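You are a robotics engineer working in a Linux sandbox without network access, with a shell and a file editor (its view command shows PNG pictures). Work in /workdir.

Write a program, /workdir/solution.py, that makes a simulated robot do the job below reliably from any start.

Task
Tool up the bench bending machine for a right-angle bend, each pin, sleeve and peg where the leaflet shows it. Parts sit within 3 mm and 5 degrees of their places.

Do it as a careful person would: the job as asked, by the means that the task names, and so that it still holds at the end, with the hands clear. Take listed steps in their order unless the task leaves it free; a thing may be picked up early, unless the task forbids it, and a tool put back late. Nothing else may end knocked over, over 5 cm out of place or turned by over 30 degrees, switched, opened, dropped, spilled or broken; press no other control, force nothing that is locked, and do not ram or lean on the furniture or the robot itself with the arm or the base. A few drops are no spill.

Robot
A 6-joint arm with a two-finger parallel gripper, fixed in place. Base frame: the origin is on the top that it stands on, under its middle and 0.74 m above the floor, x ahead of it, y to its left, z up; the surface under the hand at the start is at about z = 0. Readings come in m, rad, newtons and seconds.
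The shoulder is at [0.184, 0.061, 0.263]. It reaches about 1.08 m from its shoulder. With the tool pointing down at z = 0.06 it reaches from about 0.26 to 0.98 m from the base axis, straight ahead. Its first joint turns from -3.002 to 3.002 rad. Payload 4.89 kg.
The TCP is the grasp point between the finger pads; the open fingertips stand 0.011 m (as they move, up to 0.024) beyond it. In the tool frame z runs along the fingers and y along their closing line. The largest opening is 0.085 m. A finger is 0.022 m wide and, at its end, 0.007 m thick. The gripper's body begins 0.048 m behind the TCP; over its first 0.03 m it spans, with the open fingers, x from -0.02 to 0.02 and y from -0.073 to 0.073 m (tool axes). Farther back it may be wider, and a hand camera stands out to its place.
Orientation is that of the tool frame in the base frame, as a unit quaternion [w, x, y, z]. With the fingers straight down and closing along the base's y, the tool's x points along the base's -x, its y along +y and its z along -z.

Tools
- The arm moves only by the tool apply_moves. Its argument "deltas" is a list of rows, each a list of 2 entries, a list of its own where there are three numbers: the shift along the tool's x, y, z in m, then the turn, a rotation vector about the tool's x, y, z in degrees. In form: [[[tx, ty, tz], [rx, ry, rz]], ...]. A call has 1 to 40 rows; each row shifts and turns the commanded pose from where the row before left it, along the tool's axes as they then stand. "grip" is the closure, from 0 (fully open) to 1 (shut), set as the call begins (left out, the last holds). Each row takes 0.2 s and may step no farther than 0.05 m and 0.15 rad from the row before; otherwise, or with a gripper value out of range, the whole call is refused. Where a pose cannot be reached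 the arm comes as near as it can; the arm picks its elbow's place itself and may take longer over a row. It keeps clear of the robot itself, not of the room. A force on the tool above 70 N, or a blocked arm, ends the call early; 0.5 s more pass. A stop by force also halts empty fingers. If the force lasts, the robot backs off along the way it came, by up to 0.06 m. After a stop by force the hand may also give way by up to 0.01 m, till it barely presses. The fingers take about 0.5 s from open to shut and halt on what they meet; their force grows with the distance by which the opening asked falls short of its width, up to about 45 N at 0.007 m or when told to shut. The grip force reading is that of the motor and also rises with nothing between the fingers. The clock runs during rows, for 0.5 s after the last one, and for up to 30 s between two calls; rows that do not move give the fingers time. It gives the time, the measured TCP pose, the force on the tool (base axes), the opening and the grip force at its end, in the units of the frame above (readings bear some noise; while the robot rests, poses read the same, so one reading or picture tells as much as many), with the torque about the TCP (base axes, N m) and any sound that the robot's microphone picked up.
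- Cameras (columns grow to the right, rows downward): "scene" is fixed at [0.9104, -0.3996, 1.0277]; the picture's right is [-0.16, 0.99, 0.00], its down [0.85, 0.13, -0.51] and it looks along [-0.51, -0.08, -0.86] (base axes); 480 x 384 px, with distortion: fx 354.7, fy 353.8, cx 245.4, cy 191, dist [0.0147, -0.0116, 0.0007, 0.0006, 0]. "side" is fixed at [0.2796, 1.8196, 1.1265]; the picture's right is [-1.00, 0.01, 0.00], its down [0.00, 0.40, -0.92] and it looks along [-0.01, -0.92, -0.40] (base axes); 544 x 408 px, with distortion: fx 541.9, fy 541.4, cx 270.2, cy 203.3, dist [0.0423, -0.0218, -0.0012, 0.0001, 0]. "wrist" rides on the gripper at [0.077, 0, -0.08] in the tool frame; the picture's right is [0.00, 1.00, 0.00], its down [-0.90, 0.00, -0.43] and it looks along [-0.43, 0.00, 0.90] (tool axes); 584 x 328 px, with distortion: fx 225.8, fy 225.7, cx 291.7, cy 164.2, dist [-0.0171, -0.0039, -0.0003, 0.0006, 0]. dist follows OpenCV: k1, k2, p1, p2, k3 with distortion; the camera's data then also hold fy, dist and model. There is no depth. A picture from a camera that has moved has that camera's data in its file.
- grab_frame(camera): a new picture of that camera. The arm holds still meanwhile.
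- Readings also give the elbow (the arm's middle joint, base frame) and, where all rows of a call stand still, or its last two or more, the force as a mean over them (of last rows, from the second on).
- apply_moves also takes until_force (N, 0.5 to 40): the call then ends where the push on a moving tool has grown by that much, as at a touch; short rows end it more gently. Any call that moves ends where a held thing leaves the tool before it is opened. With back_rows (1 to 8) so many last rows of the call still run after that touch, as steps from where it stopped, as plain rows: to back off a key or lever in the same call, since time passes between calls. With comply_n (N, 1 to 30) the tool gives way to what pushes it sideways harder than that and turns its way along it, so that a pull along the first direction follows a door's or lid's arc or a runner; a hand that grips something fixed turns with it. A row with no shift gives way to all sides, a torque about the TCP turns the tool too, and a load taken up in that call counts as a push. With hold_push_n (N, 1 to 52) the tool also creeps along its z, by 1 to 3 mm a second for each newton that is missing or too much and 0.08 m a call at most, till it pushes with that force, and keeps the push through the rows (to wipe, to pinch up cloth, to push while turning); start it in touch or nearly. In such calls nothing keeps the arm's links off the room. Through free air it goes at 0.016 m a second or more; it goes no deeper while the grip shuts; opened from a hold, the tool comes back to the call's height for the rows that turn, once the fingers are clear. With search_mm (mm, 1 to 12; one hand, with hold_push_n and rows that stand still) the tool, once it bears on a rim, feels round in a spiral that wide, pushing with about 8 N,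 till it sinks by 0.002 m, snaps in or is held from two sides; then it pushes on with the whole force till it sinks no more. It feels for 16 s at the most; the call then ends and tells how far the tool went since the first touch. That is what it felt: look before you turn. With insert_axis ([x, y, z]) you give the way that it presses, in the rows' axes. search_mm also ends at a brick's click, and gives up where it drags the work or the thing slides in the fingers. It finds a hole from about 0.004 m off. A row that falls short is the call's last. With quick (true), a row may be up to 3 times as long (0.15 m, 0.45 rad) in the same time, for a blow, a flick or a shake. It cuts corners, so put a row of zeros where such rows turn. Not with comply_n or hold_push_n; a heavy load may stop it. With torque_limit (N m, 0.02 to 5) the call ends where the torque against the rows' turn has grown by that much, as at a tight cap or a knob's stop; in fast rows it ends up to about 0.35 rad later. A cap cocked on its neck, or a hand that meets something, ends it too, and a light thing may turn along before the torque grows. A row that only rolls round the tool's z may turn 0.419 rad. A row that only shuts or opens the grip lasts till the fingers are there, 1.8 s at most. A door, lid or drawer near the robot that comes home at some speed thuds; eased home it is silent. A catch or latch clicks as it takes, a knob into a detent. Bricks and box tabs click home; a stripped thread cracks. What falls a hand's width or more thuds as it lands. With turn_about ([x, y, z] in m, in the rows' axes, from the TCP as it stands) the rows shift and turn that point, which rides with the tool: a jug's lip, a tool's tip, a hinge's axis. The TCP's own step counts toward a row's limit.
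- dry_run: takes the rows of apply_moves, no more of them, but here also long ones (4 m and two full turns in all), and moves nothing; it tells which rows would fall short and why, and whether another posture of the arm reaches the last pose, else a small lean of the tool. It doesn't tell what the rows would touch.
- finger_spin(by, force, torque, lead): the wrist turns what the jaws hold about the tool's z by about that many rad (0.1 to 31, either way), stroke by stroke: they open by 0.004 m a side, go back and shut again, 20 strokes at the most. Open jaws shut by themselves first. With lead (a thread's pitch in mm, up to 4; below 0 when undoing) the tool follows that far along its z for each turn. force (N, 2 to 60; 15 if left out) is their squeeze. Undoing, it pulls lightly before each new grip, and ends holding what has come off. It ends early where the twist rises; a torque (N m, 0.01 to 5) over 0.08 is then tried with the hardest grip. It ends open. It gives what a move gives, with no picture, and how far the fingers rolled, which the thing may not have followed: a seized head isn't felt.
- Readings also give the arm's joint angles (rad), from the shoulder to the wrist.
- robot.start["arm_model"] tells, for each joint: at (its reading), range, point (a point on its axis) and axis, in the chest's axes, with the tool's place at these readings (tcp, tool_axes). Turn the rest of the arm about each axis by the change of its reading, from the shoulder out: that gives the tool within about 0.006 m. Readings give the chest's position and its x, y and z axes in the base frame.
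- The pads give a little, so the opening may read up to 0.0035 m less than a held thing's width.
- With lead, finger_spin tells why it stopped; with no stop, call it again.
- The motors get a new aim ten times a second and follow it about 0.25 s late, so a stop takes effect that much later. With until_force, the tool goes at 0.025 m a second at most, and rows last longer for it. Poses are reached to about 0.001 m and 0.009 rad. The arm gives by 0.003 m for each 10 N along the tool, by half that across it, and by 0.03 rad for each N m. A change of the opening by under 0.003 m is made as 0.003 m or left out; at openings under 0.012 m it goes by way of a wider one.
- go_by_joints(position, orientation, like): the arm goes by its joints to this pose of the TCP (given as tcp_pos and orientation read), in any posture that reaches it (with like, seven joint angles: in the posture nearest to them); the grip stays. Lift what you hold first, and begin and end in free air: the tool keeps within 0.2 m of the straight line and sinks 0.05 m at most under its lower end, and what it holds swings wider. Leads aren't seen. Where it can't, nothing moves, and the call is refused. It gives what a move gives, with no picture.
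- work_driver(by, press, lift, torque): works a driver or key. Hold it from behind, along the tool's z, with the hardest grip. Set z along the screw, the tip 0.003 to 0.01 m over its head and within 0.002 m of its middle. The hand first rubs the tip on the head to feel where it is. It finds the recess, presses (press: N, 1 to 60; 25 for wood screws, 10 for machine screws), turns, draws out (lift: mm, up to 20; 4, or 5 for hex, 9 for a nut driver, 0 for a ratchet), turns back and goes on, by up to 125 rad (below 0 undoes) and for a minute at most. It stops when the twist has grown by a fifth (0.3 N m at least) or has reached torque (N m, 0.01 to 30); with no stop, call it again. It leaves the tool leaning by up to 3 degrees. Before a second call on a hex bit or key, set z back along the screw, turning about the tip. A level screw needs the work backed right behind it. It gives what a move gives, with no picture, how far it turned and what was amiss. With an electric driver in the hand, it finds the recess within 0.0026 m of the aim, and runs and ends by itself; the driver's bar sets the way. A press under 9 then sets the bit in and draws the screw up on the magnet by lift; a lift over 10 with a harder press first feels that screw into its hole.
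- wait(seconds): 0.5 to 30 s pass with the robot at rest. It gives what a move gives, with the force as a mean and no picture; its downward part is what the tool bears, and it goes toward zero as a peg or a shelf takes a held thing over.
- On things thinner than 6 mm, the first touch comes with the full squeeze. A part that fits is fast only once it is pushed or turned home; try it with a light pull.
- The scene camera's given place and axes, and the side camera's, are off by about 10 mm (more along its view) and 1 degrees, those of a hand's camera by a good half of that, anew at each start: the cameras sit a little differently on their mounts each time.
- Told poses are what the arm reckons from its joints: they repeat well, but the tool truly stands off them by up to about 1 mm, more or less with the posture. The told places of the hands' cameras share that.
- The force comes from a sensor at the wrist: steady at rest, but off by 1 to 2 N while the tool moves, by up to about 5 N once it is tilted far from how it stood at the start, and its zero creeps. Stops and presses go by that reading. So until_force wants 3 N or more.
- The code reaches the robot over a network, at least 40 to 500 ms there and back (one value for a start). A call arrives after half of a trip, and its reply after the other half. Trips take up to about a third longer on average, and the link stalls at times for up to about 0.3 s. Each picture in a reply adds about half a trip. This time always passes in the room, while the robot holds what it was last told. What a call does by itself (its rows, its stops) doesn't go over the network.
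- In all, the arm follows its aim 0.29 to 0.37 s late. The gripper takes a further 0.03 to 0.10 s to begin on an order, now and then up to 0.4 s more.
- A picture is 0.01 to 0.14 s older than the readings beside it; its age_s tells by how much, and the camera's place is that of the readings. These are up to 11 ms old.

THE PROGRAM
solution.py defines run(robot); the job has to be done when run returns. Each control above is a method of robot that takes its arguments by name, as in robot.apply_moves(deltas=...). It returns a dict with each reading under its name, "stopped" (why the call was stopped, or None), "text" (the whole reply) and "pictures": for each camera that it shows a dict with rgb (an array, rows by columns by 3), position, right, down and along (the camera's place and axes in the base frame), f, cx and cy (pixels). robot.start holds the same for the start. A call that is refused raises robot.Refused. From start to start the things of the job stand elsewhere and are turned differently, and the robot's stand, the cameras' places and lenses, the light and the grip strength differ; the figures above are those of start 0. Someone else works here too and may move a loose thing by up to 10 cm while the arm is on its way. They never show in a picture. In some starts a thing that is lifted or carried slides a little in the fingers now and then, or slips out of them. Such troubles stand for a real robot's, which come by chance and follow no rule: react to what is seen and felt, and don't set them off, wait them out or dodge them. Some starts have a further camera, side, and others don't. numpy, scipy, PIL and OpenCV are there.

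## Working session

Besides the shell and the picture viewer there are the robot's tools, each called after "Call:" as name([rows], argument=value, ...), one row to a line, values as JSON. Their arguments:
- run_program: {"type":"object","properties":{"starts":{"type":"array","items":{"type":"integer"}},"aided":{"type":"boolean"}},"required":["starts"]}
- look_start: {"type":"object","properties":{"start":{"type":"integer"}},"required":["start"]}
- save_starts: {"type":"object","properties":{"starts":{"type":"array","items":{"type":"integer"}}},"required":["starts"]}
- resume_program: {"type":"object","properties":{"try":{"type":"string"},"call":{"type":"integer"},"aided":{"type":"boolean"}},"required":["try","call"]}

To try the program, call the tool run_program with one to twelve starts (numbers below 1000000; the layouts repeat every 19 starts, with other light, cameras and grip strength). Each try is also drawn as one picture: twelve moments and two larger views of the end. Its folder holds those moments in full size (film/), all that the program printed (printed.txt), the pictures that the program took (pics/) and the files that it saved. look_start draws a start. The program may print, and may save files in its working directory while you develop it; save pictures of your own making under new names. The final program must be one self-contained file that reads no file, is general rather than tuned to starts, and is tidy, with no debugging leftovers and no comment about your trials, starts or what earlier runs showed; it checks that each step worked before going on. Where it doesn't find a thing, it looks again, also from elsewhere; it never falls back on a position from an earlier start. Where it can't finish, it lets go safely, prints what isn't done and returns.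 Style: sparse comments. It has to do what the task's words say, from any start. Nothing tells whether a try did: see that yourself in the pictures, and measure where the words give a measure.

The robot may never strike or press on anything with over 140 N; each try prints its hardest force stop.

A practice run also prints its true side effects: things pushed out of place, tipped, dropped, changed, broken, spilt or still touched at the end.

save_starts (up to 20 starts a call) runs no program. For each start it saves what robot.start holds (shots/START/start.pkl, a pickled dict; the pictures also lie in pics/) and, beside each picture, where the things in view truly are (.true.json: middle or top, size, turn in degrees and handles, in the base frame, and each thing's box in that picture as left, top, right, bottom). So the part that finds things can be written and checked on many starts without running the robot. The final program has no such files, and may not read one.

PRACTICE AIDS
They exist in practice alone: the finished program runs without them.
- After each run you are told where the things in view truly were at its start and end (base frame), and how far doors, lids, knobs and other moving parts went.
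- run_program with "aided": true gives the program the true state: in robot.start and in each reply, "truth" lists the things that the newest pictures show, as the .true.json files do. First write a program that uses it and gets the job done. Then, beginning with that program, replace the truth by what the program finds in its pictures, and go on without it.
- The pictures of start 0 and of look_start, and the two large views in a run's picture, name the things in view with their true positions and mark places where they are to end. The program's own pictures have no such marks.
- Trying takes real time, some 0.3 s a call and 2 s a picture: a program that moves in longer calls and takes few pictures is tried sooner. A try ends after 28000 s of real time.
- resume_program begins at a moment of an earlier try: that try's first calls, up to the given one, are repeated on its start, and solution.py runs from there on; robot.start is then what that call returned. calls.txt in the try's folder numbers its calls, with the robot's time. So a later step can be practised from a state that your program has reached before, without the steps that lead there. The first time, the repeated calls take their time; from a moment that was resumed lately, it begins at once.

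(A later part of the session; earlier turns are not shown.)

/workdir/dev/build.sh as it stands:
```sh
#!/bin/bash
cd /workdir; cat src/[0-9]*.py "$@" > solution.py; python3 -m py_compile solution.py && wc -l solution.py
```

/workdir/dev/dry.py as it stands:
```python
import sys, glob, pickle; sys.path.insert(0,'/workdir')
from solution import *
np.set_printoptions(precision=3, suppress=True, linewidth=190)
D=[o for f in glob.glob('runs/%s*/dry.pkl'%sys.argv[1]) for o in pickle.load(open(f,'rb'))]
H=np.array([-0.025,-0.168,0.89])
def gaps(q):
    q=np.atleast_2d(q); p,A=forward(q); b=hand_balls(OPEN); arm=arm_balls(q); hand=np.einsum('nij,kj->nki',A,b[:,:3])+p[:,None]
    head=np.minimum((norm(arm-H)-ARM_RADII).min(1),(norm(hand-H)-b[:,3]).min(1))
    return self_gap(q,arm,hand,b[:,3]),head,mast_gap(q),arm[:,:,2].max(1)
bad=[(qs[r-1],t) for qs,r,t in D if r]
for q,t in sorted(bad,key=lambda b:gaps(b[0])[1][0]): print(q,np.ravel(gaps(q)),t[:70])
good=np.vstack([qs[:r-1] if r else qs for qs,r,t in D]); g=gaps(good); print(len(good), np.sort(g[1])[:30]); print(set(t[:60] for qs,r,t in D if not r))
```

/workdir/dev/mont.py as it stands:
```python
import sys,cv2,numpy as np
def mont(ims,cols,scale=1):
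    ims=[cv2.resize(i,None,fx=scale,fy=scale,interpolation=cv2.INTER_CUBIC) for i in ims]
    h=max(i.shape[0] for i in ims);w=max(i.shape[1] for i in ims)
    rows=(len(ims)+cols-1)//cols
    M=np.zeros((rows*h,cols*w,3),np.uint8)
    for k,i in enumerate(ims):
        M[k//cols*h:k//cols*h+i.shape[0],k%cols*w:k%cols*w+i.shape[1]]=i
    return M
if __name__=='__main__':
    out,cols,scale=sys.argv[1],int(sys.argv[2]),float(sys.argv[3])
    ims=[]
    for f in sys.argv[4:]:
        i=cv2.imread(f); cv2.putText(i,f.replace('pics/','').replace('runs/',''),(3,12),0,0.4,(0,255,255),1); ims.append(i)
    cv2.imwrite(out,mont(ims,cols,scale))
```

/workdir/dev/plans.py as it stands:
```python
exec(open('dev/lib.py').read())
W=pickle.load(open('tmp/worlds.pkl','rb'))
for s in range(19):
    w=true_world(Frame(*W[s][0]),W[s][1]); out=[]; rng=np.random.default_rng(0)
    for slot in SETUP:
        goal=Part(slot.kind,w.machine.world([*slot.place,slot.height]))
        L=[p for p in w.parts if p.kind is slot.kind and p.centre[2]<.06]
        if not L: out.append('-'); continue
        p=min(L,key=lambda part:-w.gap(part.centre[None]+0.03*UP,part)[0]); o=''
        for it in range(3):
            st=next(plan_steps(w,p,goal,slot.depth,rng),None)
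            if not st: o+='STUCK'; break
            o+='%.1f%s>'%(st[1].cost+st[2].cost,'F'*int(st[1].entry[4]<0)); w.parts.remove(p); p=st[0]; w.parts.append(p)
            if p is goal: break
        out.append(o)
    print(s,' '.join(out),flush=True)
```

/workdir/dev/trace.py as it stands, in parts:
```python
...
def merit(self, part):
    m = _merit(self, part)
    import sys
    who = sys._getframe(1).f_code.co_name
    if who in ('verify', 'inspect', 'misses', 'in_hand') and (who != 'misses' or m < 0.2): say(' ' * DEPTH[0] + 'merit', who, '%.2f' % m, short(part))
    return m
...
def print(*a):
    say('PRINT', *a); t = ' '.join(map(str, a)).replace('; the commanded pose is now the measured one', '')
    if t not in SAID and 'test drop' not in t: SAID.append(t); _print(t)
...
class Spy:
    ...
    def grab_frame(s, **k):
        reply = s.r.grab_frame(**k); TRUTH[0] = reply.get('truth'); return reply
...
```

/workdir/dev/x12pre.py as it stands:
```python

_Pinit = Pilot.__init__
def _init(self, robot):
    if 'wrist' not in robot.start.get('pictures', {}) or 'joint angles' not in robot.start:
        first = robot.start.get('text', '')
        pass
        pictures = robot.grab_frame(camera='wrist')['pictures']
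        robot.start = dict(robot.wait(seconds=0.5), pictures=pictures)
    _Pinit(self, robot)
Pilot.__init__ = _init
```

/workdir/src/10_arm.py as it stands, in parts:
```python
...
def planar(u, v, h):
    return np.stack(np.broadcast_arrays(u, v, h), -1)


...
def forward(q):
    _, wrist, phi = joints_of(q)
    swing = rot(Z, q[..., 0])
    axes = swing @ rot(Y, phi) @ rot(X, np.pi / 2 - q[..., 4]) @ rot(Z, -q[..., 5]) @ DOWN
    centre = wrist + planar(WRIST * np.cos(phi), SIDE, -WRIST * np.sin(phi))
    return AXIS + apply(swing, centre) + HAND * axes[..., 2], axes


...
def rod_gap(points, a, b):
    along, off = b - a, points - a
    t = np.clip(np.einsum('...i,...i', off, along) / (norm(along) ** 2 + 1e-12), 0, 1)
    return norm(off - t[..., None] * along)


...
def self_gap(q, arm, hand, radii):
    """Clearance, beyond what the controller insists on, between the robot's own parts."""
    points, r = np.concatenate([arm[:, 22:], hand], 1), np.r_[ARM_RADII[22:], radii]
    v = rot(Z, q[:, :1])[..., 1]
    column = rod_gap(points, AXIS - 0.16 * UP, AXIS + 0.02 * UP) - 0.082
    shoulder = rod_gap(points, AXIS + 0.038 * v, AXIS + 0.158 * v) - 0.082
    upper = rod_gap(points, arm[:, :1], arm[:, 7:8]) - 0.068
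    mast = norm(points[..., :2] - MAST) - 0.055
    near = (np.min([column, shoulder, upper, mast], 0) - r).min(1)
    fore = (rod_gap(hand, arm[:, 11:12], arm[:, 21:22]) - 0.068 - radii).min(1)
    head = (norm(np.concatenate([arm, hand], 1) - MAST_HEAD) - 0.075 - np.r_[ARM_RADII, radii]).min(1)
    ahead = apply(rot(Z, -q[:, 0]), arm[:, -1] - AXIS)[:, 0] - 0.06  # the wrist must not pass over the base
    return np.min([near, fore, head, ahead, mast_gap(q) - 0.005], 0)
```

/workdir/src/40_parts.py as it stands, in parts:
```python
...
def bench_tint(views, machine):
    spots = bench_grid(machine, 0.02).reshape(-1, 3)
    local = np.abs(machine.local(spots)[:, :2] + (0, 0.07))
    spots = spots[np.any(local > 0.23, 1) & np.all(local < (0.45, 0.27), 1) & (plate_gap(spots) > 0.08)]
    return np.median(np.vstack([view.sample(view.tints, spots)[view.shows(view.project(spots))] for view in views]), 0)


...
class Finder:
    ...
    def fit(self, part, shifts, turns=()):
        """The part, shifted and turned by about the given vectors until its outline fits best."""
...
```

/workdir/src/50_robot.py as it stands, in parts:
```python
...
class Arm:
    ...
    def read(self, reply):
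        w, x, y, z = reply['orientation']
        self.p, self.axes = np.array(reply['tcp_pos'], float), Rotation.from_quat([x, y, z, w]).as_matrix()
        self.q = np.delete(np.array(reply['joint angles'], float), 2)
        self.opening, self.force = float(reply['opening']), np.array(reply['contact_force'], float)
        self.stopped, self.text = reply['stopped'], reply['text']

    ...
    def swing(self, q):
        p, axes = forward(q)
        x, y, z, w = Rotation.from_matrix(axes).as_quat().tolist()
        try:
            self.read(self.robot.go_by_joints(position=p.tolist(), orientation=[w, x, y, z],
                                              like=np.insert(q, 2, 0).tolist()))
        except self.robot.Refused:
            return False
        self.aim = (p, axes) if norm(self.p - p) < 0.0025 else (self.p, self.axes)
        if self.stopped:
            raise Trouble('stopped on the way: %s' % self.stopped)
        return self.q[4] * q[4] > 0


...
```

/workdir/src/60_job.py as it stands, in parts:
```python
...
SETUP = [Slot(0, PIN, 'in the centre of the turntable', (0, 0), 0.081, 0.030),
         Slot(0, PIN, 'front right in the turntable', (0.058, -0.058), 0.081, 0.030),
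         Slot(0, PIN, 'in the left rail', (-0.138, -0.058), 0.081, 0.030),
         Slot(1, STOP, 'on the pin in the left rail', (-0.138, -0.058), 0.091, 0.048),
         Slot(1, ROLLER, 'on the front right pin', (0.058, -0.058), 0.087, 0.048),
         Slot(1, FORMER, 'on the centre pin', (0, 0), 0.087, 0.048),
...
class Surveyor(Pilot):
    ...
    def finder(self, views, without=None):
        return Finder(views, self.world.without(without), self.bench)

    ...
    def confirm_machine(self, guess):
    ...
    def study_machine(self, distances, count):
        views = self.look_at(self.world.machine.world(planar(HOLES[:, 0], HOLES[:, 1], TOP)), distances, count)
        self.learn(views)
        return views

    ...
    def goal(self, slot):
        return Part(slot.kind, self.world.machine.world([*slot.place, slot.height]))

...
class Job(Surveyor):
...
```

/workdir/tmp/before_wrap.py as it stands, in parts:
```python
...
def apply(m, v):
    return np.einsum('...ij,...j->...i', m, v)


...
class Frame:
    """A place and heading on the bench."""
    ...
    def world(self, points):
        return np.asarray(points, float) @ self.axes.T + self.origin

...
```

Call:
run_program(starts=[5,11,6], aided=true)

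```text
start 5: the program ran to its end; ended at 83 s after 504 calls; force stops 0; side effects: none; picture: runs/052_start5/film.png
truly, at the start (base frame, m): hardened pin middle [0.478, -0.712, 0.039], turned 42.0 degrees; large former middle [-0.132, -0.297, 0.015], turned -39.0 degrees; hardened pin middle [0.464, -0.596, 0.039], turned -103.0 degrees; bright roller middle [0.106, -0.234, 0.015], turned -132.0 degrees; hardened pin middle [0.471, -0.643, 0.039], turned 142.0 degrees; stop sleeve middle [-0.08, -0.371, 0.019], turned 89.0 degrees; angle peg middle [0.393, -0.53, 0.024], turned -25.0 degrees
truly, at the end (base frame, m): hardened pin middle [0.478, -0.712, 0.039], turned 42.0 degrees; large former middle [-0.132, -0.297, 0.015], turned -39.0 degrees; hardened pin middle [0.464, -0.596, 0.039], turned -103.0 degrees; bright roller middle [0.106, -0.234, 0.015], turned -132.0 degrees; hardened pin middle [0.471, -0.643, 0.039], turned 142.0 degrees; stop sleeve middle [-0.08, -0.371, 0.019], turned 89.0 degrees; angle peg middle [0.393, -0.53, 0.024], turned -25.0 degrees
2 of 500

start 11: the program ran to its end; ended at 98 s after 504 calls; force stops 0; side effects: none; picture: runs/052_start11/film.png
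truly, at the start (base frame, m): hardened pin middle [0.506, -0.512, 0.039], turned -132.0 degrees; large former middle [0.067, -0.323, 0.015], turned -18.0 degrees; hardened pin middle [0.457, -0.629, 0.043], turned 154.0 degrees; bright roller middle [0.408, -0.307, 0.015], turned 158.0 degrees; hardened pin middle [0.574, -0.623, 0.039], turned -45.0 degrees; stop sleeve middle [-0.062, -0.344, 0.019], turned 139.0 degrees; angle peg middle [0.404, -0.7, 0.03], turned 49.0 degrees; pin holder middle [0.468, -0.665, 0.014], turned 154.0 degrees
truly, at the end (base frame, m): hardened pin middle [0.506, -0.512, 0.039], turned -132.0 degrees; large former middle [0.067, -0.323, 0.015], turned -18.0 degrees; hardened pin middle [0.457, -0.629, 0.043], turned 154.0 degrees; bright roller middle [0.408, -0.307, 0.015], turned 158.0 degrees; hardened pin middle [0.574, -0.623, 0.039], turned -45.0 degrees; stop sleeve middle [-0.062, -0.344, 0.019], turned 139.0 degrees; angle peg middle [0.404, -0.7, 0.03], turned 49.0 degrees
2 of 500

start 6: the program ran to its end; ended at 242 s after 504 calls; force stops 0; side effects: none; picture: runs/052_start6/film.png
truly, at the start (base frame, m): hardened pin middle [0.496, -0.531, 0.039], turned -68.0 degrees; large former middle [-0.072, -0.34, 0.015], turned 10.0 degrees; hardened pin middle [0.422, -0.424, 0.039], turned 159.0 degrees; bright roller middle [0.229, -0.346, 0.015], turned -112.0 degrees; hardened pin middle [0.403, -0.776, 0.039], turned -126.0 degrees; stop sleeve middle [-0.146, -0.264, 0.019], turned 145.0 degrees; angle peg middle [0.238, -0.748, 0.03], turned 140.0 degrees
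truly, at the end (base frame, m): hardened pin middle [0.496, -0.531, 0.039], turned -68.0 degrees; large former middle [-0.072, -0.34, 0.015], turned 10.0 degrees; hardened pin middle [0.422, -0.424, 0.039], turned 159.0 degrees; bright roller middle [0.229, -0.346, 0.015], turned -112.0 degrees; hardened pin middle [0.403, -0.776, 0.039], turned -126.0 degrees; stop sleeve middle [-0.146, -0.264, 0.019], turned 145.0 degrees; angle peg middle [0.238, -0.748, 0.03], turned 140.0 degrees
2 of 500
```

```bash
cd /workdir && dev/build.sh && python3 dev/dry.py 052 | cut -c1-170; head -12 dev/lib.py; (python3 dev/plans.py > tmp/plans_v7.txt 2>&1 &) ; sleep 3; mkdir -p tmp/old && cp tmp/final_v5.py tmp/old/solution.py; sleep 1; cat tmp/plans_v7.txt
```

```text
1924 solution.py
[ 0.527 -0.509  0.985  0.813  2.545 -1.611] [0.005 0.091 0.01  1.019] the arm would meet the robot's body; short by 0.009 m and 0.035 rad; a
[ 0.551 -0.534  2.546  3.46   1.805 -1.695] [0.003 0.232 0.008 0.629] the arm would meet the robot's body; short by 0.012 m and 0.035 rad; n
[ 0.515 -0.793  2.014  0.71   1.004 -1.292] [0.019 0.24  0.024 0.701] the arm would meet the robot's body; short by 0.007 m and 0.017 rad; n
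[ 0.564 -0.857  2.089  1.514  1.667  0.055] [0.018 0.253 0.023 0.702] the arm would meet the robot's body; short by 0.012 m and 0.035 rad; a
[ 0.546 -0.879  2.585  2.903  1.075  0.858] [0.022 0.348 0.027 0.584] the arm would meet the robot's body; short by 0.008 m and 0.017 rad; a
[ 0.608 -1.222  2.71   1.906  0.542  0.908] [0.009 0.429 0.014 0.485] the arm would meet the robot's body; short by 0.011 m and 0.017 rad; a
35063 [0.051 0.053 0.053 0.053 0.054 0.054 0.055 0.058 0.059 0.062 0.063 0.063 0.063 0.064 0.064 0.064 0.065 0.065 0.065 0.065 0.065 0.065 0.066 0.066 0.066 0.066 0.066 0
{'every row is in reach'}
import glob, sys, pickle, json, time
sys.path.insert(0,'/workdir/dev')
for _f in sorted(glob.glob('/workdir/src/[0-9]*.py')): exec(compile(open(_f).read(),_f,'exec'))
from mont import mont
def save(n, rgb): cv2.imwrite(n, np.ascontiguousarray(rgb[..., ::-1]))
np.set_printoptions(precision=4,suppress=True,linewidth=170)
def load(path):
    d=pickle.load(open(path,'rb')); V=[]
    for r in d['rec']:
        if r['picture']['rgb'].ndim<3: r['picture']['rgb']=cv2.imdecode(r['picture']['rgb'],1)
        v=View(r['picture']); v.mount(d['mount']); v.mask_hand(r['opening']); v.q=r['q']; v.mask_arm(v.q); v.rec=r; V.append(v)
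    T={}
```

```bash
cd /workdir && sed "s#exec(open('dev/lib.py').read())#exec(open('dev/lib.py').read().replace(\"sorted(glob.glob('/workdir/src/[0-9]*.py'))\",\"['/workdir/tmp/final_v5.py']\"))#" dev/plans.py > tmp/plans_old.py && timeout 560 python3 tmp/plans_old.py > tmp/plans_v5.txt 2>&1; sleep 5; paste -d'\n' tmp/plans_v5.txt tmp/plans_v7.txt
```

```text
0 0.3> 0.1> 0.1> 2.4> 1.1F> 0.1> 0.1>
0 0.3> 0.1> 0.1> 2.4> 1.1F> 0.1> 0.1>
1 0.6> 0.1> 0.1> 1.2> 0.1> 0.8> 0.1>
1 0.6> 0.1> 0.1> 1.2> 0.1> 0.8> 0.1>
2 0.4> 0.2> 0.1> 0.2> 0.1> 0.8> 0.1>
2 0.4> 0.2> 0.1> 0.2> 0.1> 0.8> 0.1>
3 0.1> 0.1> 0.1> 1.2> 0.9> 0.1> 0.1>
3 0.1> 0.1> 0.1> 1.2> 0.9> 0.1> 0.1>
4 0.1> 0.2> 0.1> 2.2F> 0.1> 1.7F> 3.3>1.6>
4 0.1> 0.2> 0.1> 2.2F> 0.1> 1.7F> 3.3>1.6>
5 0.2> 0.1> 0.1> 2.0F> 1.2> 2.3F> 0.1>
5 0.2> 0.1> 0.1> 2.0F> 1.2> 2.3F> 0.1>
6 0.1> 0.1> 0.2> 2.4F> 0.1> 2.3F> 0.4>
6 0.1> 0.1> 0.2> 2.4F> 0.1> 2.3F> 0.4>
7 0.1> 0.1> 0.4> 0.9> 0.1> 2.3F> 0.2>
7 0.1> 0.1> 0.4> 0.9> 0.1> 2.3F> 0.2>
8 0.6> 0.1> 0.1> 0.4> 1.6> 0.6> 0.2>
8 0.6> 0.1> 0.1> 0.4> 1.9> 0.6> 0.2>
9 0.3> 0.1> 0.1> 1.2> 0.1> 1.2> 0.1>
9 0.3> 0.1> 0.1> 1.2> 0.1> 1.2> 0.1>
10 0.1> 0.1> 1.7> 2.3> 0.3> 0.1> 0.1>1.8>1.7>
10 0.1> 0.1> 2.0> 2.3> 0.3> 0.1> 0.1>1.8>1.7>
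11 0.1> 0.1> 0.1> 0.9> 0.1> 0.6> 0.1>
11 0.1> 0.1> 0.1> 0.9> 0.1> 0.6> 0.1>
12 0.2> 0.2> 0.1> 0.8> 0.6> 0.5> 0.5>1.7>
12 0.2> 0.2> 0.1> 0.8> 0.6> 0.5> 0.5>1.7>
13 0.1> 0.1> 0.1> 1.8F> 0.5> 0.3> 0.1>
13 0.1> 0.1> 0.1> 1.8F> 0.5> 0.3> 0.1>
14 0.1> 0.1> 0.1> 1.3> 2.0> 0.1> 0.1>
14 0.1> 0.1> 0.1> 1.3> 5.0F>0.1> 0.1> 0.1>
15 0.1> 0.1> 0.1> 0.6> 0.4> 0.1> 0.1>
15 0.1> 0.1> 0.1> 0.6> 0.4> 0.1> 0.1>
16 0.2> 0.3> 0.1> 1.3> 2.2F> 0.5> 0.1>
16 0.2> 0.3> 0.1> 1.3> 2.2F> 0.5> 0.1>
17 0.1> 0.1> 0.2> 0.6> 0.9> 1.0> 0.3>2.0>
17 0.1> 0.1> 0.2> 0.6> 0.9> 1.0> 0.3>2.1>
18 0.1> 0.1> 0.1> 0.6> 1.3> 0.4> 0.4>1.5>
18 0.1> 0.1> 0.1> 0.6> 1.8F> 0.4> 0.4>1.5>
```

```bash
cd /workdir && python3 - <<'E'
s=open('src/10_arm.py').read()
s=s.replace('''    fore = (rod_gap(hand, arm[:, 11:12], arm[:, 21:22]) - 0.068 - radii).min(1)
''','''    p, axes = forward(q)
    flanks = p[:, None] + apply(axes[:, None], planar(0, [-0.057, 0.057], -0.085))
    fore = (rod_gap(np.concatenate([hand, flanks], 1), arm[:, 11:12], arm[:, 21:22])
            - 0.055 - np.r_[radii, 0.029, 0.029]).min(1)
''',1)
open('src/10_arm.py','w').write(s)
E
timeout 560 python3 dev/plans.py > tmp/plans_v7.txt 2>&1; diff tmp/plans_v5.txt tmp/plans_v7.txt
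```

```text
(no output)
```

```bash
cd /workdir && dev/build.sh && cp solution.py tmp/final_v7.py && md5sum solution.py && awk 'length>120' solution.py | wc -l && python3 -m pyflakes solution.py 2>&1 | head; grep -n "self.route(" solution.py; (timeout 500 python3 dev/anywhere.py "range(0,50)" > tmp/any_a.txt 2>&1 &); timeout 500 python3 dev/anywhere.py "range(50,100)"; sleep 5; cat tmp/any_a.txt
```

```text
1927 solution.py
7e1a99d9f04b3c9e828473805480613d  solution.py
0
python3.13: No module named pyflakes
1396:            path = self.route(self.posture(), goal, barred)
[('G', 28), ('lG', 18), ('uG', 1), ('ulG', 3)]
[('G', 30), ('lG', 15), ('uG', 1), ('ulG', 4)]
```

Call:
run_program(starts=[114006,125001,125002,125003,125004,125005,125006,125007,125008,125009])

```text
start 114006: the program ran to its end; ended at 636 s after 273 calls; force stops 0; side effects: none; picture: runs/053_start114006/film.png
truly, at the start (base frame, m): hardened pin middle [0.496, -0.531, 0.039], turned -68.0 degrees; large former middle [-0.072, -0.34, 0.015], turned 10.0 degrees; hardened pin middle [0.422, -0.424, 0.039], turned 159.0 degrees; bright roller middle [0.229, -0.346, 0.015], turned -112.0 degrees; hardened pin middle [0.403, -0.776, 0.039], turned -126.0 degrees; stop sleeve middle [-0.146, -0.264, 0.019], turned 145.0 degrees; angle peg middle [0.238, -0.748, 0.03], turned 140.0 degrees
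truly, at the end (base frame, m): hardened pin middle [0.105, -0.425, 0.081], turned -112.0 degrees; large former middle [0.1, -0.507, 0.087], turned 24.0 degrees; hardened pin middle [0.235, -0.572, 0.081], turned 139.0 degrees; bright roller middle [0.105, -0.425, 0.087], turned -133.0 degrees; hardened pin middle [0.1, -0.507, 0.081], turned -148.0 degrees; stop sleeve middle [0.236, -0.572, 0.091], turned -147.0 degrees; angle peg middle [0.014, -0.583, 0.074], turned 93.0 degrees; pin holder middle [0.276, -0.743, 0.014], turned 140.0 degrees
The large former on the centre pin: stopped on the way: stopped in row 7: the held thing left the tool; the commanded pose is now the measured one
The large former on the centre pin: stopped on the way: stopped in row 5: the held thing left the tool; the commanded pose is now the measured one

start 125001: the program ran to its end; ended at 565 s after 257 calls; force stops 0; side effects: none; picture: runs/053_start125001/film.png
truly, at the start (base frame, m): hardened pin middle [0.601, -0.397, 0.039], turned -174.0 degrees; large former middle [0.373, -0.248, 0.015], turned 109.0 degrees; hardened pin middle [0.569, -0.461, 0.039], turned -77.0 degrees; bright roller middle [0.223, -0.156, 0.015], turned -180.0 degrees; hardened pin middle [0.547, -0.718, 0.039], turned -24.0 degrees; angle peg middle [0.46, -0.579, 0.024], turned 99.0 degrees; pin holder middle [0.532, -0.55, 0.014], turned 142.0 degrees
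truly, at the end (base frame, m): hardened pin middle [0.249, -0.322, 0.081], turned 148.0 degrees; large former middle [0.259, -0.403, 0.087], turned 90.0 degrees; hardened pin middle [0.403, -0.443, 0.081], turned -90.0 degrees; bright roller middle [0.249, -0.321, 0.087], turned 171.0 degrees; hardened pin middle [0.259, -0.404, 0.081], turned -42.0 degrees; stop sleeve middle [0.403, -0.443, 0.091], turned -87.0 degrees; angle peg middle [0.189, -0.494, 0.074], turned 77.0 degrees; pin holder middle [0.532, -0.55, 0.014], turned 142.0 degrees
The pin front right in the turntable: it slipped out of the fingers
The large former on the centre pin: something is in the way of the fingers

start 125002: the program ran to its end; ended at 386 s after 187 calls; force stops 0; side effects: none; picture: runs/053_start125002/film.png
truly, at the start (base frame, m): hardened pin middle [0.415, -0.727, 0.039], turned 97.0 degrees; large former middle [-0.018, -0.334, 0.015], turned -59.0 degrees; hardened pin middle [0.323, -0.75, 0.039], turned 150.0 degrees; bright roller middle [0.316, -0.536, 0.015], turned 34.0 degrees; hardened pin middle [0.495, -0.844, 0.039], turned -157.0 degrees; stop sleeve middle [-0.155, -0.424, 0.019], turned 118.0 degrees; angle peg middle [0.251, -0.833, 0.024], turned 131.0 degrees
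truly, at the end (base frame, m): hardened pin middle [0.137, -0.537, 0.081], turned 77.0 degrees; large former middle [0.131, -0.619, 0.087], turned -29.0 degrees; hardened pin middle [0.265, -0.684, 0.081], turned 145.0 degrees; bright roller middle [0.137, -0.537, 0.087], turned 18.0 degrees; hardened pin middle [0.131, -0.619, 0.081], turned 173.0 degrees; stop sleeve middle [0.265, -0.684, 0.091], turned 170.0 degrees; angle peg middle [0.046, -0.695, 0.074], turned 110.0 degrees; pin holder middle [0.374, -0.812, 0.014], turned 131.0 degrees

start 125003: the program ran to its end; ended at 387 s after 171 calls; force stops 0; side effects: none; picture: runs/053_start125003/film.png
truly, at the start (base frame, m): hardened pin middle [0.737, -0.611, 0.039], turned 162.0 degrees; large former middle [-0.031, -0.365, 0.015], turned 155.0 degrees; hardened pin middle [0.576, -0.491, 0.039], turned 1.0 degrees; bright roller middle [0.406, -0.279, 0.015], turned -57.0 degrees; hardened pin middle [0.533, -0.712, 0.043], turned 147.0 degrees; stop sleeve middle [0.109, -0.424, 0.019], turned -55.0 degrees; angle peg middle [0.49, -0.684, 0.03], turned 147.0 degrees; leaflet middle [-0.168, -0.526, 0.133], turned 158.0 degrees
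truly, at the end (base frame, m): hardened pin middle [0.309, -0.514, 0.081], turned 128.0 degrees; large former middle [0.309, -0.513, 0.087], turned -147.0 degrees; hardened pin middle [0.457, -0.533, 0.081], turned -6.0 degrees; bright roller middle [0.288, -0.435, 0.087], turned -79.0 degrees; hardened pin middle [0.288, -0.435, 0.081], turned 130.0 degrees; stop sleeve middle [0.457, -0.533, 0.091], turned -15.0 degrees; angle peg middle [0.251, -0.612, 0.074], turned 132.0 degrees; pin holder middle [0.527, -0.675, 0.014], turned 147.0 degrees

start 125004: the program ran to its end; ended at 384 s after 198 calls; force stops 0; side effects: none; picture: runs/053_start125004/film.png
truly, at the start (base frame, m): hardened pin middle [0.541, -0.649, 0.039], turned -84.0 degrees; large former middle [0.284, -0.38, 0.015], turned 37.0 degrees; hardened pin middle [0.452, -0.516, 0.039], turned 7.0 degrees; bright roller middle [-0.021, -0.369, 0.015], turned -135.0 degrees; hardened pin middle [0.31, -0.726, 0.039], turned -103.0 degrees; stop sleeve middle [-0.078, -0.327, 0.019], turned -48.0 degrees; angle peg middle [0.391, -0.724, 0.03], turned 134.0 degrees
truly, at the end (base frame, m): hardened pin middle [0.176, -0.461, 0.081], turned -116.0 degrees; large former middle [0.176, -0.543, 0.087], turned 25.0 degrees; hardened pin middle [0.176, -0.543, 0.081], turned -16.0 degrees; bright roller middle [0.176, -0.462, 0.087], turned -95.0 degrees; hardened pin middle [0.314, -0.601, 0.081], turned -98.0 degrees; stop sleeve middle [0.314, -0.601, 0.091], turned 12.0 degrees; angle peg middle [0.095, -0.624, 0.074], turned 112.0 degrees; pin holder middle [0.429, -0.723, 0.014], turned 134.0 degrees

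start 125005: the program ran to its end; ended at 511 s after 226 calls; force stops 0; side effects: none; picture: runs/053_start125005/film.png
truly, at the start (base frame, m): hardened pin middle [0.522, -0.615, 0.039], turned 104.0 degrees; large former middle [0.009, -0.285, 0.015], turned -67.0 degrees; hardened pin middle [0.406, -0.697, 0.043], turned 131.0 degrees; bright roller middle [0.197, -0.271, 0.015], turned -96.0 degrees; hardened pin middle [0.503, -0.682, 0.039], turned -118.0 degrees; stop sleeve middle [0.001, -0.394, 0.019], turned -143.0 degrees; angle peg middle [0.306, -0.685, 0.024], turned -180.0 degrees; pin holder middle [0.402, -0.735, 0.014], turned 131.0 degrees; leaflet middle [-0.225, -0.492, 0.133], turned 134.0 degrees
truly, at the end (base frame, m): hardened pin middle [0.191, -0.428, 0.081], turned 85.0 degrees; large former middle [0.191, -0.509, 0.087], turned 14.0 degrees; hardened pin middle [0.33, -0.566, 0.081], turned 131.0 degrees; bright roller middle [0.191, -0.428, 0.087], turned -95.0 degrees; hardened pin middle [0.191, -0.509, 0.081], turned -140.0 degrees; stop sleeve middle [0.329, -0.566, 0.091], turned -40.0 degrees; angle peg middle [0.111, -0.59, 0.074], turned -137.0 degrees; pin holder middle [0.402, -0.735, 0.014], turned 131.0 degrees
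The bright roller on the front right pin: the fingers missed

start 125006: the program ran to its end; ended at 461 s after 214 calls; force stops 0; side effects: none; picture: runs/053_start125006/film.png
truly, at the start (base frame, m): hardened pin middle [0.478, -0.712, 0.039], turned 42.0 degrees; large former middle [-0.132, -0.297, 0.015], turned -39.0 degrees; hardened pin middle [0.464, -0.596, 0.039], turned -103.0 degrees; bright roller middle [0.106, -0.234, 0.015], turned -132.0 degrees; hardened pin middle [0.471, -0.643, 0.039], turned 142.0 degrees; stop sleeve middle [-0.08, -0.371, 0.019], turned 89.0 degrees; angle peg middle [0.393, -0.53, 0.024], turned -25.0 degrees
truly, at the end (base frame, m): hardened pin middle [0.148, -0.527, 0.081], turned 13.0 degrees; large former middle [0.147, -0.527, 0.087], turned 34.0 degrees; hardened pin middle [0.276, -0.604, 0.081], turned -123.0 degrees; bright roller middle [0.159, -0.447, 0.087], turned -107.0 degrees; hardened pin middle [0.159, -0.447, 0.081], turned 125.0 degrees; stop sleeve middle [0.277, -0.604, 0.091], turned 155.0 degrees; angle peg middle [0.056, -0.596, 0.074], turned -57.0 degrees; pin holder middle [0.373, -0.74, 0.014], turned 127.0 degrees

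start 125007: the program ran to its end; ended at 521 s after 215 calls; force stops 0; side effects: none; picture: runs/053_start125007/film.png
truly, at the start (base frame, m): hardened pin middle [0.496, -0.531, 0.039], turned -68.0 degrees; large former middle [-0.072, -0.34, 0.015], turned 10.0 degrees; hardened pin middle [0.422, -0.424, 0.039], turned 159.0 degrees; bright roller middle [0.229, -0.346, 0.015], turned -112.0 degrees; hardened pin middle [0.403, -0.776, 0.039], turned -126.0 degrees; stop sleeve middle [-0.146, -0.264, 0.019], turned 145.0 degrees; angle peg middle [0.238, -0.748, 0.03], turned 140.0 degrees; pin holder middle [0.276, -0.743, 0.014], turned 140.0 degrees
truly, at the end (base frame, m): hardened pin middle [0.235, -0.572, 0.081], turned -87.0 degrees; large former middle [0.101, -0.507, 0.087], turned 48.0 degrees; hardened pin middle [0.106, -0.425, 0.081], turned 116.0 degrees; bright roller middle [0.106, -0.425, 0.087], turned -130.0 degrees; hardened pin middle [0.1, -0.507, 0.081], turned -148.0 degrees; stop sleeve middle [0.235, -0.573, 0.091], turned -147.0 degrees; angle peg middle [0.015, -0.583, 0.074], turned 25.0 degrees; pin holder middle [0.276, -0.743, 0.014], turned 140.0 degrees

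start 125008: the program ran to its end; ended at 380 s after 182 calls; force stops 0; side effects: none; picture: runs/053_start125008/film.png
truly, at the start (base frame, m): hardened pin middle [0.417, -0.656, 0.039], turned 60.0 degrees; large former middle [-0.148, -0.3, 0.015], turned 64.0 degrees; hardened pin middle [0.442, -0.603, 0.039], turned 14.0 degrees; bright roller middle [0.238, -0.457, 0.015], turned 31.0 degrees; hardened pin middle [0.208, -0.91, 0.039], turned -102.0 degrees; stop sleeve middle [-0.04, -0.393, 0.019], turned -10.0 degrees; angle peg middle [0.171, -0.871, 0.024], turned 163.0 degrees; pin holder middle [0.3, -0.833, 0.014], turned 125.0 degrees
truly, at the end (base frame, m): hardened pin middle [0.081, -0.614, 0.081], turned 28.0 degrees; large former middle [0.081, -0.614, 0.087], turned 144.0 degrees; hardened pin middle [0.096, -0.534, 0.081], turned -16.0 degrees; bright roller middle [0.096, -0.533, 0.087], turned 20.0 degrees; hardened pin middle [0.207, -0.695, 0.081], turned -99.0 degrees; stop sleeve middle [0.207, -0.695, 0.091], turned 48.0 degrees; angle peg middle [-0.013, -0.679, 0.074], turned 143.0 degrees; pin holder middle [0.3, -0.833, 0.014], turned 125.0 degrees

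start 125009: the program ran to its end; ended at 520 s after 250 calls; force stops 0; side effects: none; picture: runs/053_start125009/film.png
truly, at the start (base frame, m): hardened pin middle [0.539, -0.465, 0.039], turned -113.0 degrees; large former middle [0.097, -0.29, 0.015], turned 150.0 degrees; hardened pin middle [0.562, -0.604, 0.043], turned 146.0 degrees; bright roller middle [-0.023, -0.24, 0.015], turned 74.0 degrees; hardened pin middle [0.665, -0.739, 0.039], turned 112.0 degrees; stop sleeve middle [0.006, -0.44, 0.019], turned -20.0 degrees; angle peg middle [0.465, -0.762, 0.024], turned -164.0 degrees; leaflet middle [-0.156, -0.562, 0.133], turned 145.0 degrees
truly, at the end (base frame, m): hardened pin middle [0.266, -0.439, 0.081], turned -142.0 degrees; large former middle [0.283, -0.52, 0.087], turned -165.0 degrees; hardened pin middle [0.43, -0.547, 0.081], turned 139.0 degrees; bright roller middle [0.266, -0.439, 0.087], turned -92.0 degrees; hardened pin middle [0.283, -0.519, 0.081], turned 84.0 degrees; stop sleeve middle [0.431, -0.547, 0.091], turned 43.0 degrees; angle peg middle [0.22, -0.614, 0.074], turned 179.0 degrees
The bright roller on the front right pin: stopped on the way: stopped in row 16: the held thing left the tool; the commanded pose is now the measured one
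```

Call:
run_program(starts=[125010,125011,125012,125013,125014,125015,125016,125017,125018,125019])

```text
start 125010: the program ran to its end; ended at 384 s after 185 calls; force stops 0; side effects: none; picture: runs/054_start125010/film.png
truly, at the start (base frame, m): hardened pin middle [0.583, -0.701, 0.039], turned 40.0 degrees; large former middle [-0.009, -0.323, 0.015], turned -123.0 degrees; hardened pin middle [0.48, -0.46, 0.039], turned 18.0 degrees; bright roller middle [0.282, -0.262, 0.015], turned -152.0 degrees; hardened pin middle [0.435, -0.758, 0.039], turned 110.0 degrees; stop sleeve middle [-0.129, -0.381, 0.019], turned -10.0 degrees; angle peg middle [0.501, -0.558, 0.024], turned 56.0 degrees; pin holder middle [0.454, -0.657, 0.014], turned 141.0 degrees
truly, at the end (base frame, m): hardened pin middle [0.175, -0.424, 0.081], turned 5.0 degrees; large former middle [0.184, -0.506, 0.087], turned -74.0 degrees; hardened pin middle [0.183, -0.506, 0.081], turned -10.0 degrees; bright roller middle [0.175, -0.423, 0.087], turned -172.0 degrees; hardened pin middle [0.326, -0.549, 0.081], turned 110.0 degrees; stop sleeve middle [0.327, -0.549, 0.091], turned 45.0 degrees; angle peg middle [0.111, -0.594, 0.074], turned 21.0 degrees

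start 125011: the program ran to its end; ended at 593 s after 279 calls; force stops 0; side effects: none; picture: runs/054_start125011/film.png
truly, at the start (base frame, m): hardened pin middle [0.664, 0.126, 0.039], turned 35.0 degrees; large former middle [0.49, 0.107, 0.015], turned -164.0 degrees; hardened pin middle [0.668, 0.05, 0.01], turned 5.0 degrees; bright roller middle [0.243, -0.199, 0.015], turned 118.0 degrees; hardened pin middle [0.738, -0.191, 0.039], turned 49.0 degrees; stop sleeve middle [0.11, -0.23, 0.019], turned -59.0 degrees; angle peg middle [0.708, -0.093, 0.024], turned 82.0 degrees; pin holder middle [0.773, -0.034, 0.014], turned -172.0 degrees
truly, at the end (base frame, m): 
The stop sleeve on the pin in the left rail: stopped on the way: stopped in row 18: the held thing left the tool; the commanded pose is now the measured one

start 125012: the program ran to its end; ended at 385 s after 192 calls; force stops 0; side effects: none; picture: runs/054_start125012/film.png
truly, at the start (base frame, m): hardened pin middle [0.506, -0.512, 0.039], turned -132.0 degrees; large former middle [0.067, -0.323, 0.015], turned -18.0 degrees; hardened pin middle [0.457, -0.629, 0.043], turned 154.0 degrees; bright roller middle [0.408, -0.307, 0.015], turned 158.0 degrees; hardened pin middle [0.574, -0.623, 0.039], turned -45.0 degrees; stop sleeve middle [-0.063, -0.344, 0.019], turned 139.0 degrees; angle peg middle [0.403, -0.7, 0.03], turned 49.0 degrees
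truly, at the end (base frame, m): hardened pin middle [0.386, -0.55, 0.081], turned -141.0 degrees; large former middle [0.243, -0.506, 0.087], turned 23.0 degrees; hardened pin middle [0.236, -0.424, 0.081], turned 139.0 degrees; bright roller middle [0.236, -0.424, 0.087], turned 132.0 degrees; hardened pin middle [0.243, -0.506, 0.081], turned -65.0 degrees; stop sleeve middle [0.386, -0.549, 0.091], turned -147.0 degrees; angle peg middle [0.17, -0.594, 0.074], turned 27.0 degrees; pin holder middle [0.468, -0.665, 0.014], turned 154.0 degrees

start 125013: the program ran to its end; ended at 443 s after 226 calls; force stops 0; side effects: none; picture: runs/054_start125013/film.png
truly, at the start (base frame, m): hardened pin middle [0.146, 0.76, 0.039], turned 148.0 degrees; large former middle [0.275, 0.134, 0.015], turned -14.0 degrees; hardened pin middle [0.171, 0.601, 0.039], turned 74.0 degrees; bright roller middle [0.279, -0.008, 0.015], turned -109.0 degrees; hardened pin middle [0.312, 0.719, 0.039], turned 17.0 degrees; stop sleeve middle [0.22, 0.068, 0.019], turned -178.0 degrees; angle peg middle [0.418, 0.628, 0.011], turned -171.0 degrees
truly, at the end (base frame, m): hardened pin middle [0.315, 0.367, 0.081], turned 107.0 degrees; large former middle [0.315, 0.367, 0.087], turned 21.0 degrees; hardened pin middle [0.283, 0.513, 0.081], turned 65.0 degrees; bright roller middle [0.247, 0.32, 0.087], turned -47.0 degrees; hardened pin middle [0.247, 0.32, 0.081], turned -3.0 degrees; stop sleeve middle [0.284, 0.513, 0.091], turned -84.0 degrees; angle peg middle [0.427, 0.346, 0.074], turned -46.0 degrees

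start 125014: the program ran to its end; ended at 428 s after 172 calls; force stops 0; side effects: none; picture: runs/054_start125014/film.png
truly, at the start (base frame, m): hardened pin middle [0.458, -0.622, 0.039], turned -123.0 degrees; large former middle [0.178, -0.267, 0.015], turned 160.0 degrees; hardened pin middle [0.404, -0.509, 0.039], turned 87.0 degrees; bright roller middle [0.048, -0.309, 0.015], turned 62.0 degrees; hardened pin middle [0.48, -0.687, 0.039], turned -2.0 degrees; stop sleeve middle [-0.087, -0.412, 0.019], turned -32.0 degrees; angle peg middle [0.275, -0.788, 0.03], turned 147.0 degrees
truly, at the end (base frame, m): hardened pin middle [0.18, -0.456, 0.081], turned -145.0 degrees; large former middle [0.17, -0.537, 0.087], turned 163.0 degrees; hardened pin middle [0.169, -0.537, 0.081], turned 67.0 degrees; bright roller middle [0.179, -0.456, 0.087], turned 100.0 degrees; hardened pin middle [0.3, -0.61, 0.081], turned -15.0 degrees; stop sleeve middle [0.3, -0.611, 0.091], turned 35.0 degrees; angle peg middle [0.079, -0.608, 0.074], turned 141.0 degrees

start 125015: the program ran to its end; ended at 475 s after 214 calls; force stops 0; side effects: none; picture: runs/054_start125015/film.png
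truly, at the start (base frame, m): hardened pin middle [0.56, -0.483, 0.039], turned 139.0 degrees; large former middle [0.299, -0.221, 0.015], turned 138.0 degrees; hardened pin middle [0.511, -0.431, 0.039], turned -144.0 degrees; bright roller middle [-0.161, -0.327, 0.015], turned -143.0 degrees; hardened pin middle [0.458, -0.712, 0.043], turned 165.0 degrees; stop sleeve middle [-0.034, -0.36, 0.019], turned -165.0 degrees; angle peg middle [0.324, -0.65, 0.024], turned 165.0 degrees; leaflet middle [-0.253, -0.454, 0.133], turned 145.0 degrees
truly, at the end (base frame, m): hardened pin middle [0.183, -0.465, 0.081], turned 104.0 degrees; large former middle [0.182, -0.465, 0.087], turned 101.0 degrees; hardened pin middle [0.17, -0.384, 0.081], turned 178.0 degrees; bright roller middle [0.169, -0.384, 0.087], turned -110.0 degrees; hardened pin middle [0.328, -0.499, 0.081], turned 161.0 degrees; stop sleeve middle [0.328, -0.499, 0.091], turned -105.0 degrees; angle peg middle [0.116, -0.557, 0.074], turned 150.0 degrees; pin holder middle [0.439, -0.678, 0.014], turned 165.0 degrees

start 125016: the program ran to its end; ended at 400 s after 209 calls; force stops 0; side effects: none; picture: runs/054_start125016/film.png
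truly, at the start (base frame, m): hardened pin middle [0.607, -0.507, 0.039], turned -99.0 degrees; large former middle [0.369, -0.159, 0.015], turned 38.0 degrees; hardened pin middle [0.556, -0.314, 0.039], turned -175.0 degrees; bright roller middle [0.036, -0.409, 0.015], turned 50.0 degrees; hardened pin middle [0.611, -0.588, 0.039], turned -141.0 degrees; stop sleeve middle [0.1, -0.269, 0.019], turned 168.0 degrees; angle peg middle [0.525, -0.621, 0.028], turned 100.0 degrees
truly, at the end (base frame, m): hardened pin middle [0.462, -0.492, 0.081], turned -101.0 degrees; large former middle [0.316, -0.46, 0.087], turned 13.0 degrees; hardened pin middle [0.303, -0.379, 0.081], turned 160.0 degrees; bright roller middle [0.302, -0.379, 0.087], turned 85.0 degrees; hardened pin middle [0.316, -0.46, 0.081], turned -164.0 degrees; stop sleeve middle [0.462, -0.492, 0.091], turned -125.0 degrees; angle peg middle [0.25, -0.553, 0.074], turned 83.0 degrees; pin holder middle [0.518, -0.66, 0.014], turned 126.0 degrees; leaflet middle [-0.108, -0.507, 0.133], turned 145.0 degrees
The pin front right in the turntable: it slipped out of the fingers

start 125017: the program ran to its end; ended at 486 s after 205 calls; force stops 0; side effects: none; picture: runs/054_start125017/film.png
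truly, at the start (base frame, m): hardened pin middle [0.547, -0.606, 0.043], turned -179.0 degrees; large former middle [0.288, -0.125, 0.015], turned 35.0 degrees; hardened pin middle [0.429, -0.352, 0.039], turned -137.0 degrees; bright roller middle [0.041, -0.247, 0.015], turned 159.0 degrees; hardened pin middle [0.587, -0.674, 0.039], turned 113.0 degrees; stop sleeve middle [-0.027, -0.29, 0.019], turned 150.0 degrees; angle peg middle [0.421, -0.587, 0.024], turned 5.0 degrees; pin holder middle [0.521, -0.634, 0.014], turned -179.0 degrees
truly, at the end (base frame, m): hardened pin middle [0.232, -0.423, 0.081], turned 161.0 degrees; large former middle [0.233, -0.424, 0.087], turned 15.0 degrees; hardened pin middle [0.379, -0.45, 0.081], turned -147.0 degrees; bright roller middle [0.215, -0.343, 0.087], turned -134.0 degrees; hardened pin middle [0.215, -0.343, 0.081], turned 83.0 degrees; stop sleeve middle [0.38, -0.45, 0.091], turned -135.0 degrees; angle peg middle [0.17, -0.52, 0.074], turned -17.0 degrees

start 125018: the program ran to its end; ended at 511 s after 254 calls; force stops 0; side effects: none; picture: runs/054_start125018/film.png
truly, at the start (base frame, m): hardened pin middle [0.508, -0.51, 0.039], turned 111.0 degrees; large former middle [0.027, -0.28, 0.015], turned -169.0 degrees; hardened pin middle [0.449, -0.483, 0.039], turned -73.0 degrees; bright roller middle [-0.119, -0.41, 0.015], turned 124.0 degrees; hardened pin middle [0.484, -0.766, 0.043], turned 142.0 degrees; stop sleeve middle [-0.016, -0.393, 0.019], turned -155.0 degrees
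truly, at the end (base frame, m): hardened pin middle [0.187, -0.447, 0.081], turned 76.0 degrees; large former middle [0.195, -0.529, 0.087], turned -116.0 degrees; hardened pin middle [0.195, -0.528, 0.081], turned -99.0 degrees; bright roller middle [0.187, -0.447, 0.087], turned 164.0 degrees; hardened pin middle [0.337, -0.572, 0.081], turned 135.0 degrees; stop sleeve middle [0.337, -0.573, 0.091], turned -94.0 degrees; angle peg middle [0.121, -0.616, 0.074], turned -51.0 degrees
The bright roller on the front right pin: the fingers missed

start 125019: the program ran to its end; ended at 608 s after 280 calls; force stops 0; side effects: none; picture: runs/054_start125019/film.png
truly, at the start (base frame, m): hardened pin middle [0.58, -0.593, 0.039], turned -81.0 degrees; large former middle [0.161, -0.271, 0.015], turned 158.0 degrees; hardened pin middle [0.398, -0.475, 0.039], turned 52.0 degrees; bright roller middle [-0.067, -0.289, 0.015], turned -55.0 degrees; hardened pin middle [0.501, -0.497, 0.039], turned -24.0 degrees; stop sleeve middle [0.024, -0.353, 0.019], turned 93.0 degrees; angle peg middle [0.367, -0.766, 0.011], turned -94.0 degrees
truly, at the end (base frame, m): hardened pin middle [0.187, -0.457, 0.081], turned -116.0 degrees; large former middle [0.188, -0.539, 0.087], turned -155.0 degrees; hardened pin middle [0.328, -0.593, 0.081], turned 44.0 degrees; bright roller middle [0.186, -0.457, 0.087], turned -16.0 degrees; hardened pin middle [0.188, -0.539, 0.081], turned -59.0 degrees; stop sleeve middle [0.327, -0.593, 0.091], turned -130.0 degrees; angle peg middle [0.109, -0.622, 0.074], turned -22.0 degrees
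The pin in the centre of the turntable: it slipped out of the fingers
The stop sleeve on the pin in the left rail: stopped on the way: stopped in row 5: the held thing left the tool; the commanded pose is now the measured one
```

View /workdir/runs/054_start125011/film.png

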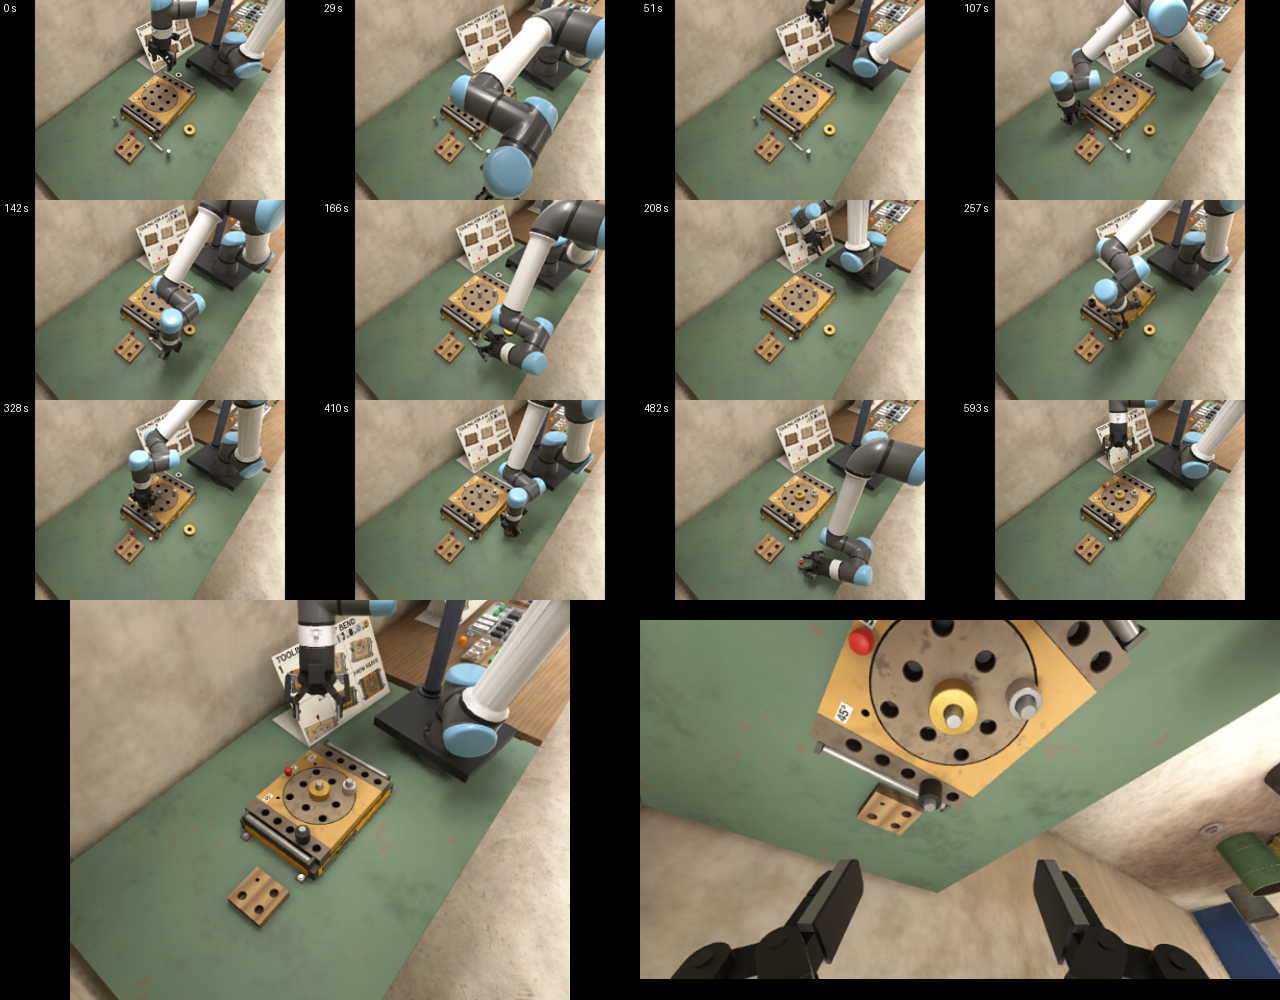

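```bash
cd /workdir/runs/054_start125011 && cat printed.txt; tail -12 calls.txt; ls pics | tail -8; ls film
```

```text
The stop sleeve on the pin in the left rail: stopped on the way: stopped in row 18: the held thing left the tool; the commanded pose is now the measured one
268 564.6 s apply_moves
269 567.0 s apply_moves
270 568.5 s apply_moves
271 568.7 s grab_frame
272 570.6 s apply_moves
273 573.0 s apply_moves
274 573.2 s grab_frame
275 577.6 s apply_moves
276 577.8 s grab_frame
277 586.5 s apply_moves
278 586.8 s grab_frame
279 593.4 s apply_moves
309_wrist.json
309_wrist.png
313_wrist.json
313_wrist.png
315_wrist.json
315_wrist.png
317_wrist.json
317_wrist.png
00_0s.png
01_29s.png
02_51s.png
03_107s.png
04_142s.png
05_166s.png
06_208s.png
07_257s.png
08_328s.png
09_410s.png
10_482s.png
11_593s.png
```

```bash
cd /workdir && cat > dev/x14.py <<'E'


def run(robot):
    for camera in ('scene', 'wrist'):
        for t in robot.grab_frame(camera=camera).get('truth') or []:
            print(camera, t['name'], t.get('centre'), t.get('tilt'))
E
dev/build.sh dev/x14.py
```

```text
1933 solution.py
```

Call:
resume_program(try="054_start125011", call=279, aided=true)

```text
start 125011: the program ran to its end; ended at 594 s after 2 calls; force stops 0; side effects: none; picture: runs/055_start125011/film.png
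truly, at the start (base frame, m): hardened pin middle [0.664, 0.126, 0.039], turned 35.0 degrees; large former middle [0.49, 0.107, 0.015], turned -164.0 degrees; hardened pin middle [0.668, 0.05, 0.01], turned 5.0 degrees; bright roller middle [0.243, -0.199, 0.015], turned 118.0 degrees; hardened pin middle [0.738, -0.191, 0.039], turned 49.0 degrees; stop sleeve middle [0.11, -0.23, 0.019], turned -59.0 degrees; angle peg middle [0.708, -0.093, 0.024], turned 82.0 degrees; pin holder middle [0.773, -0.034, 0.014], turned -172.0 degrees
truly, at the end (base frame, m):
```

```bash
cd /workdir && dev/build.sh && md5sum solution.py tmp/final_v7.py runs/054_start125019/solution.py
```

```text
1927 solution.py
7e1a99d9f04b3c9e828473805480613d  solution.py
7e1a99d9f04b3c9e828473805480613d  tmp/final_v7.py
7e1a99d9f04b3c9e828473805480613d  runs/054_start125019/solution.py
```

```bash
cd /workdir && cat > dev/x14.py <<'E'


def run(robot):
    job = Job(robot); seen = {}
    grab = robot.grab_frame
    class Spy:
        def __getattr__(s, n): return getattr(robot, n)
        def grab_frame(s, **k):
            r = grab(**k)
            for t in r.get('truth') or []: seen[(t['name'], tuple(t.get('centre') or ()))] = t.get('tilt')
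            return r
    job.robot = Spy()
    print(bool(job.confirm_machine(Frame(0.477, -0.128, np.arctan2(-114, 15) - np.pi / 2))))
    job.world.ceiling = 0.2
    views = job.study_machine((0.28, 0.36), 4)
    job.bench = bench_tint(views, job.world.machine)
    job.world.parts = [job.goal(slot) for slot in SETUP]
    for slot, part in zip(SETUP, job.world.parts):
        f = job.finder(views, part); s = f.fit(part, 0.002 * np.eye(3))
        print(slot.kind.name, slot.name, ((s.centre - part.centre) * 1000).round(1), round(f.merit(s), 2))
    for k, v in seen.items(): print(k, v)
E
dev/build.sh dev/x12pre.py dev/x14.py
```

```text
1958 solution.py
```

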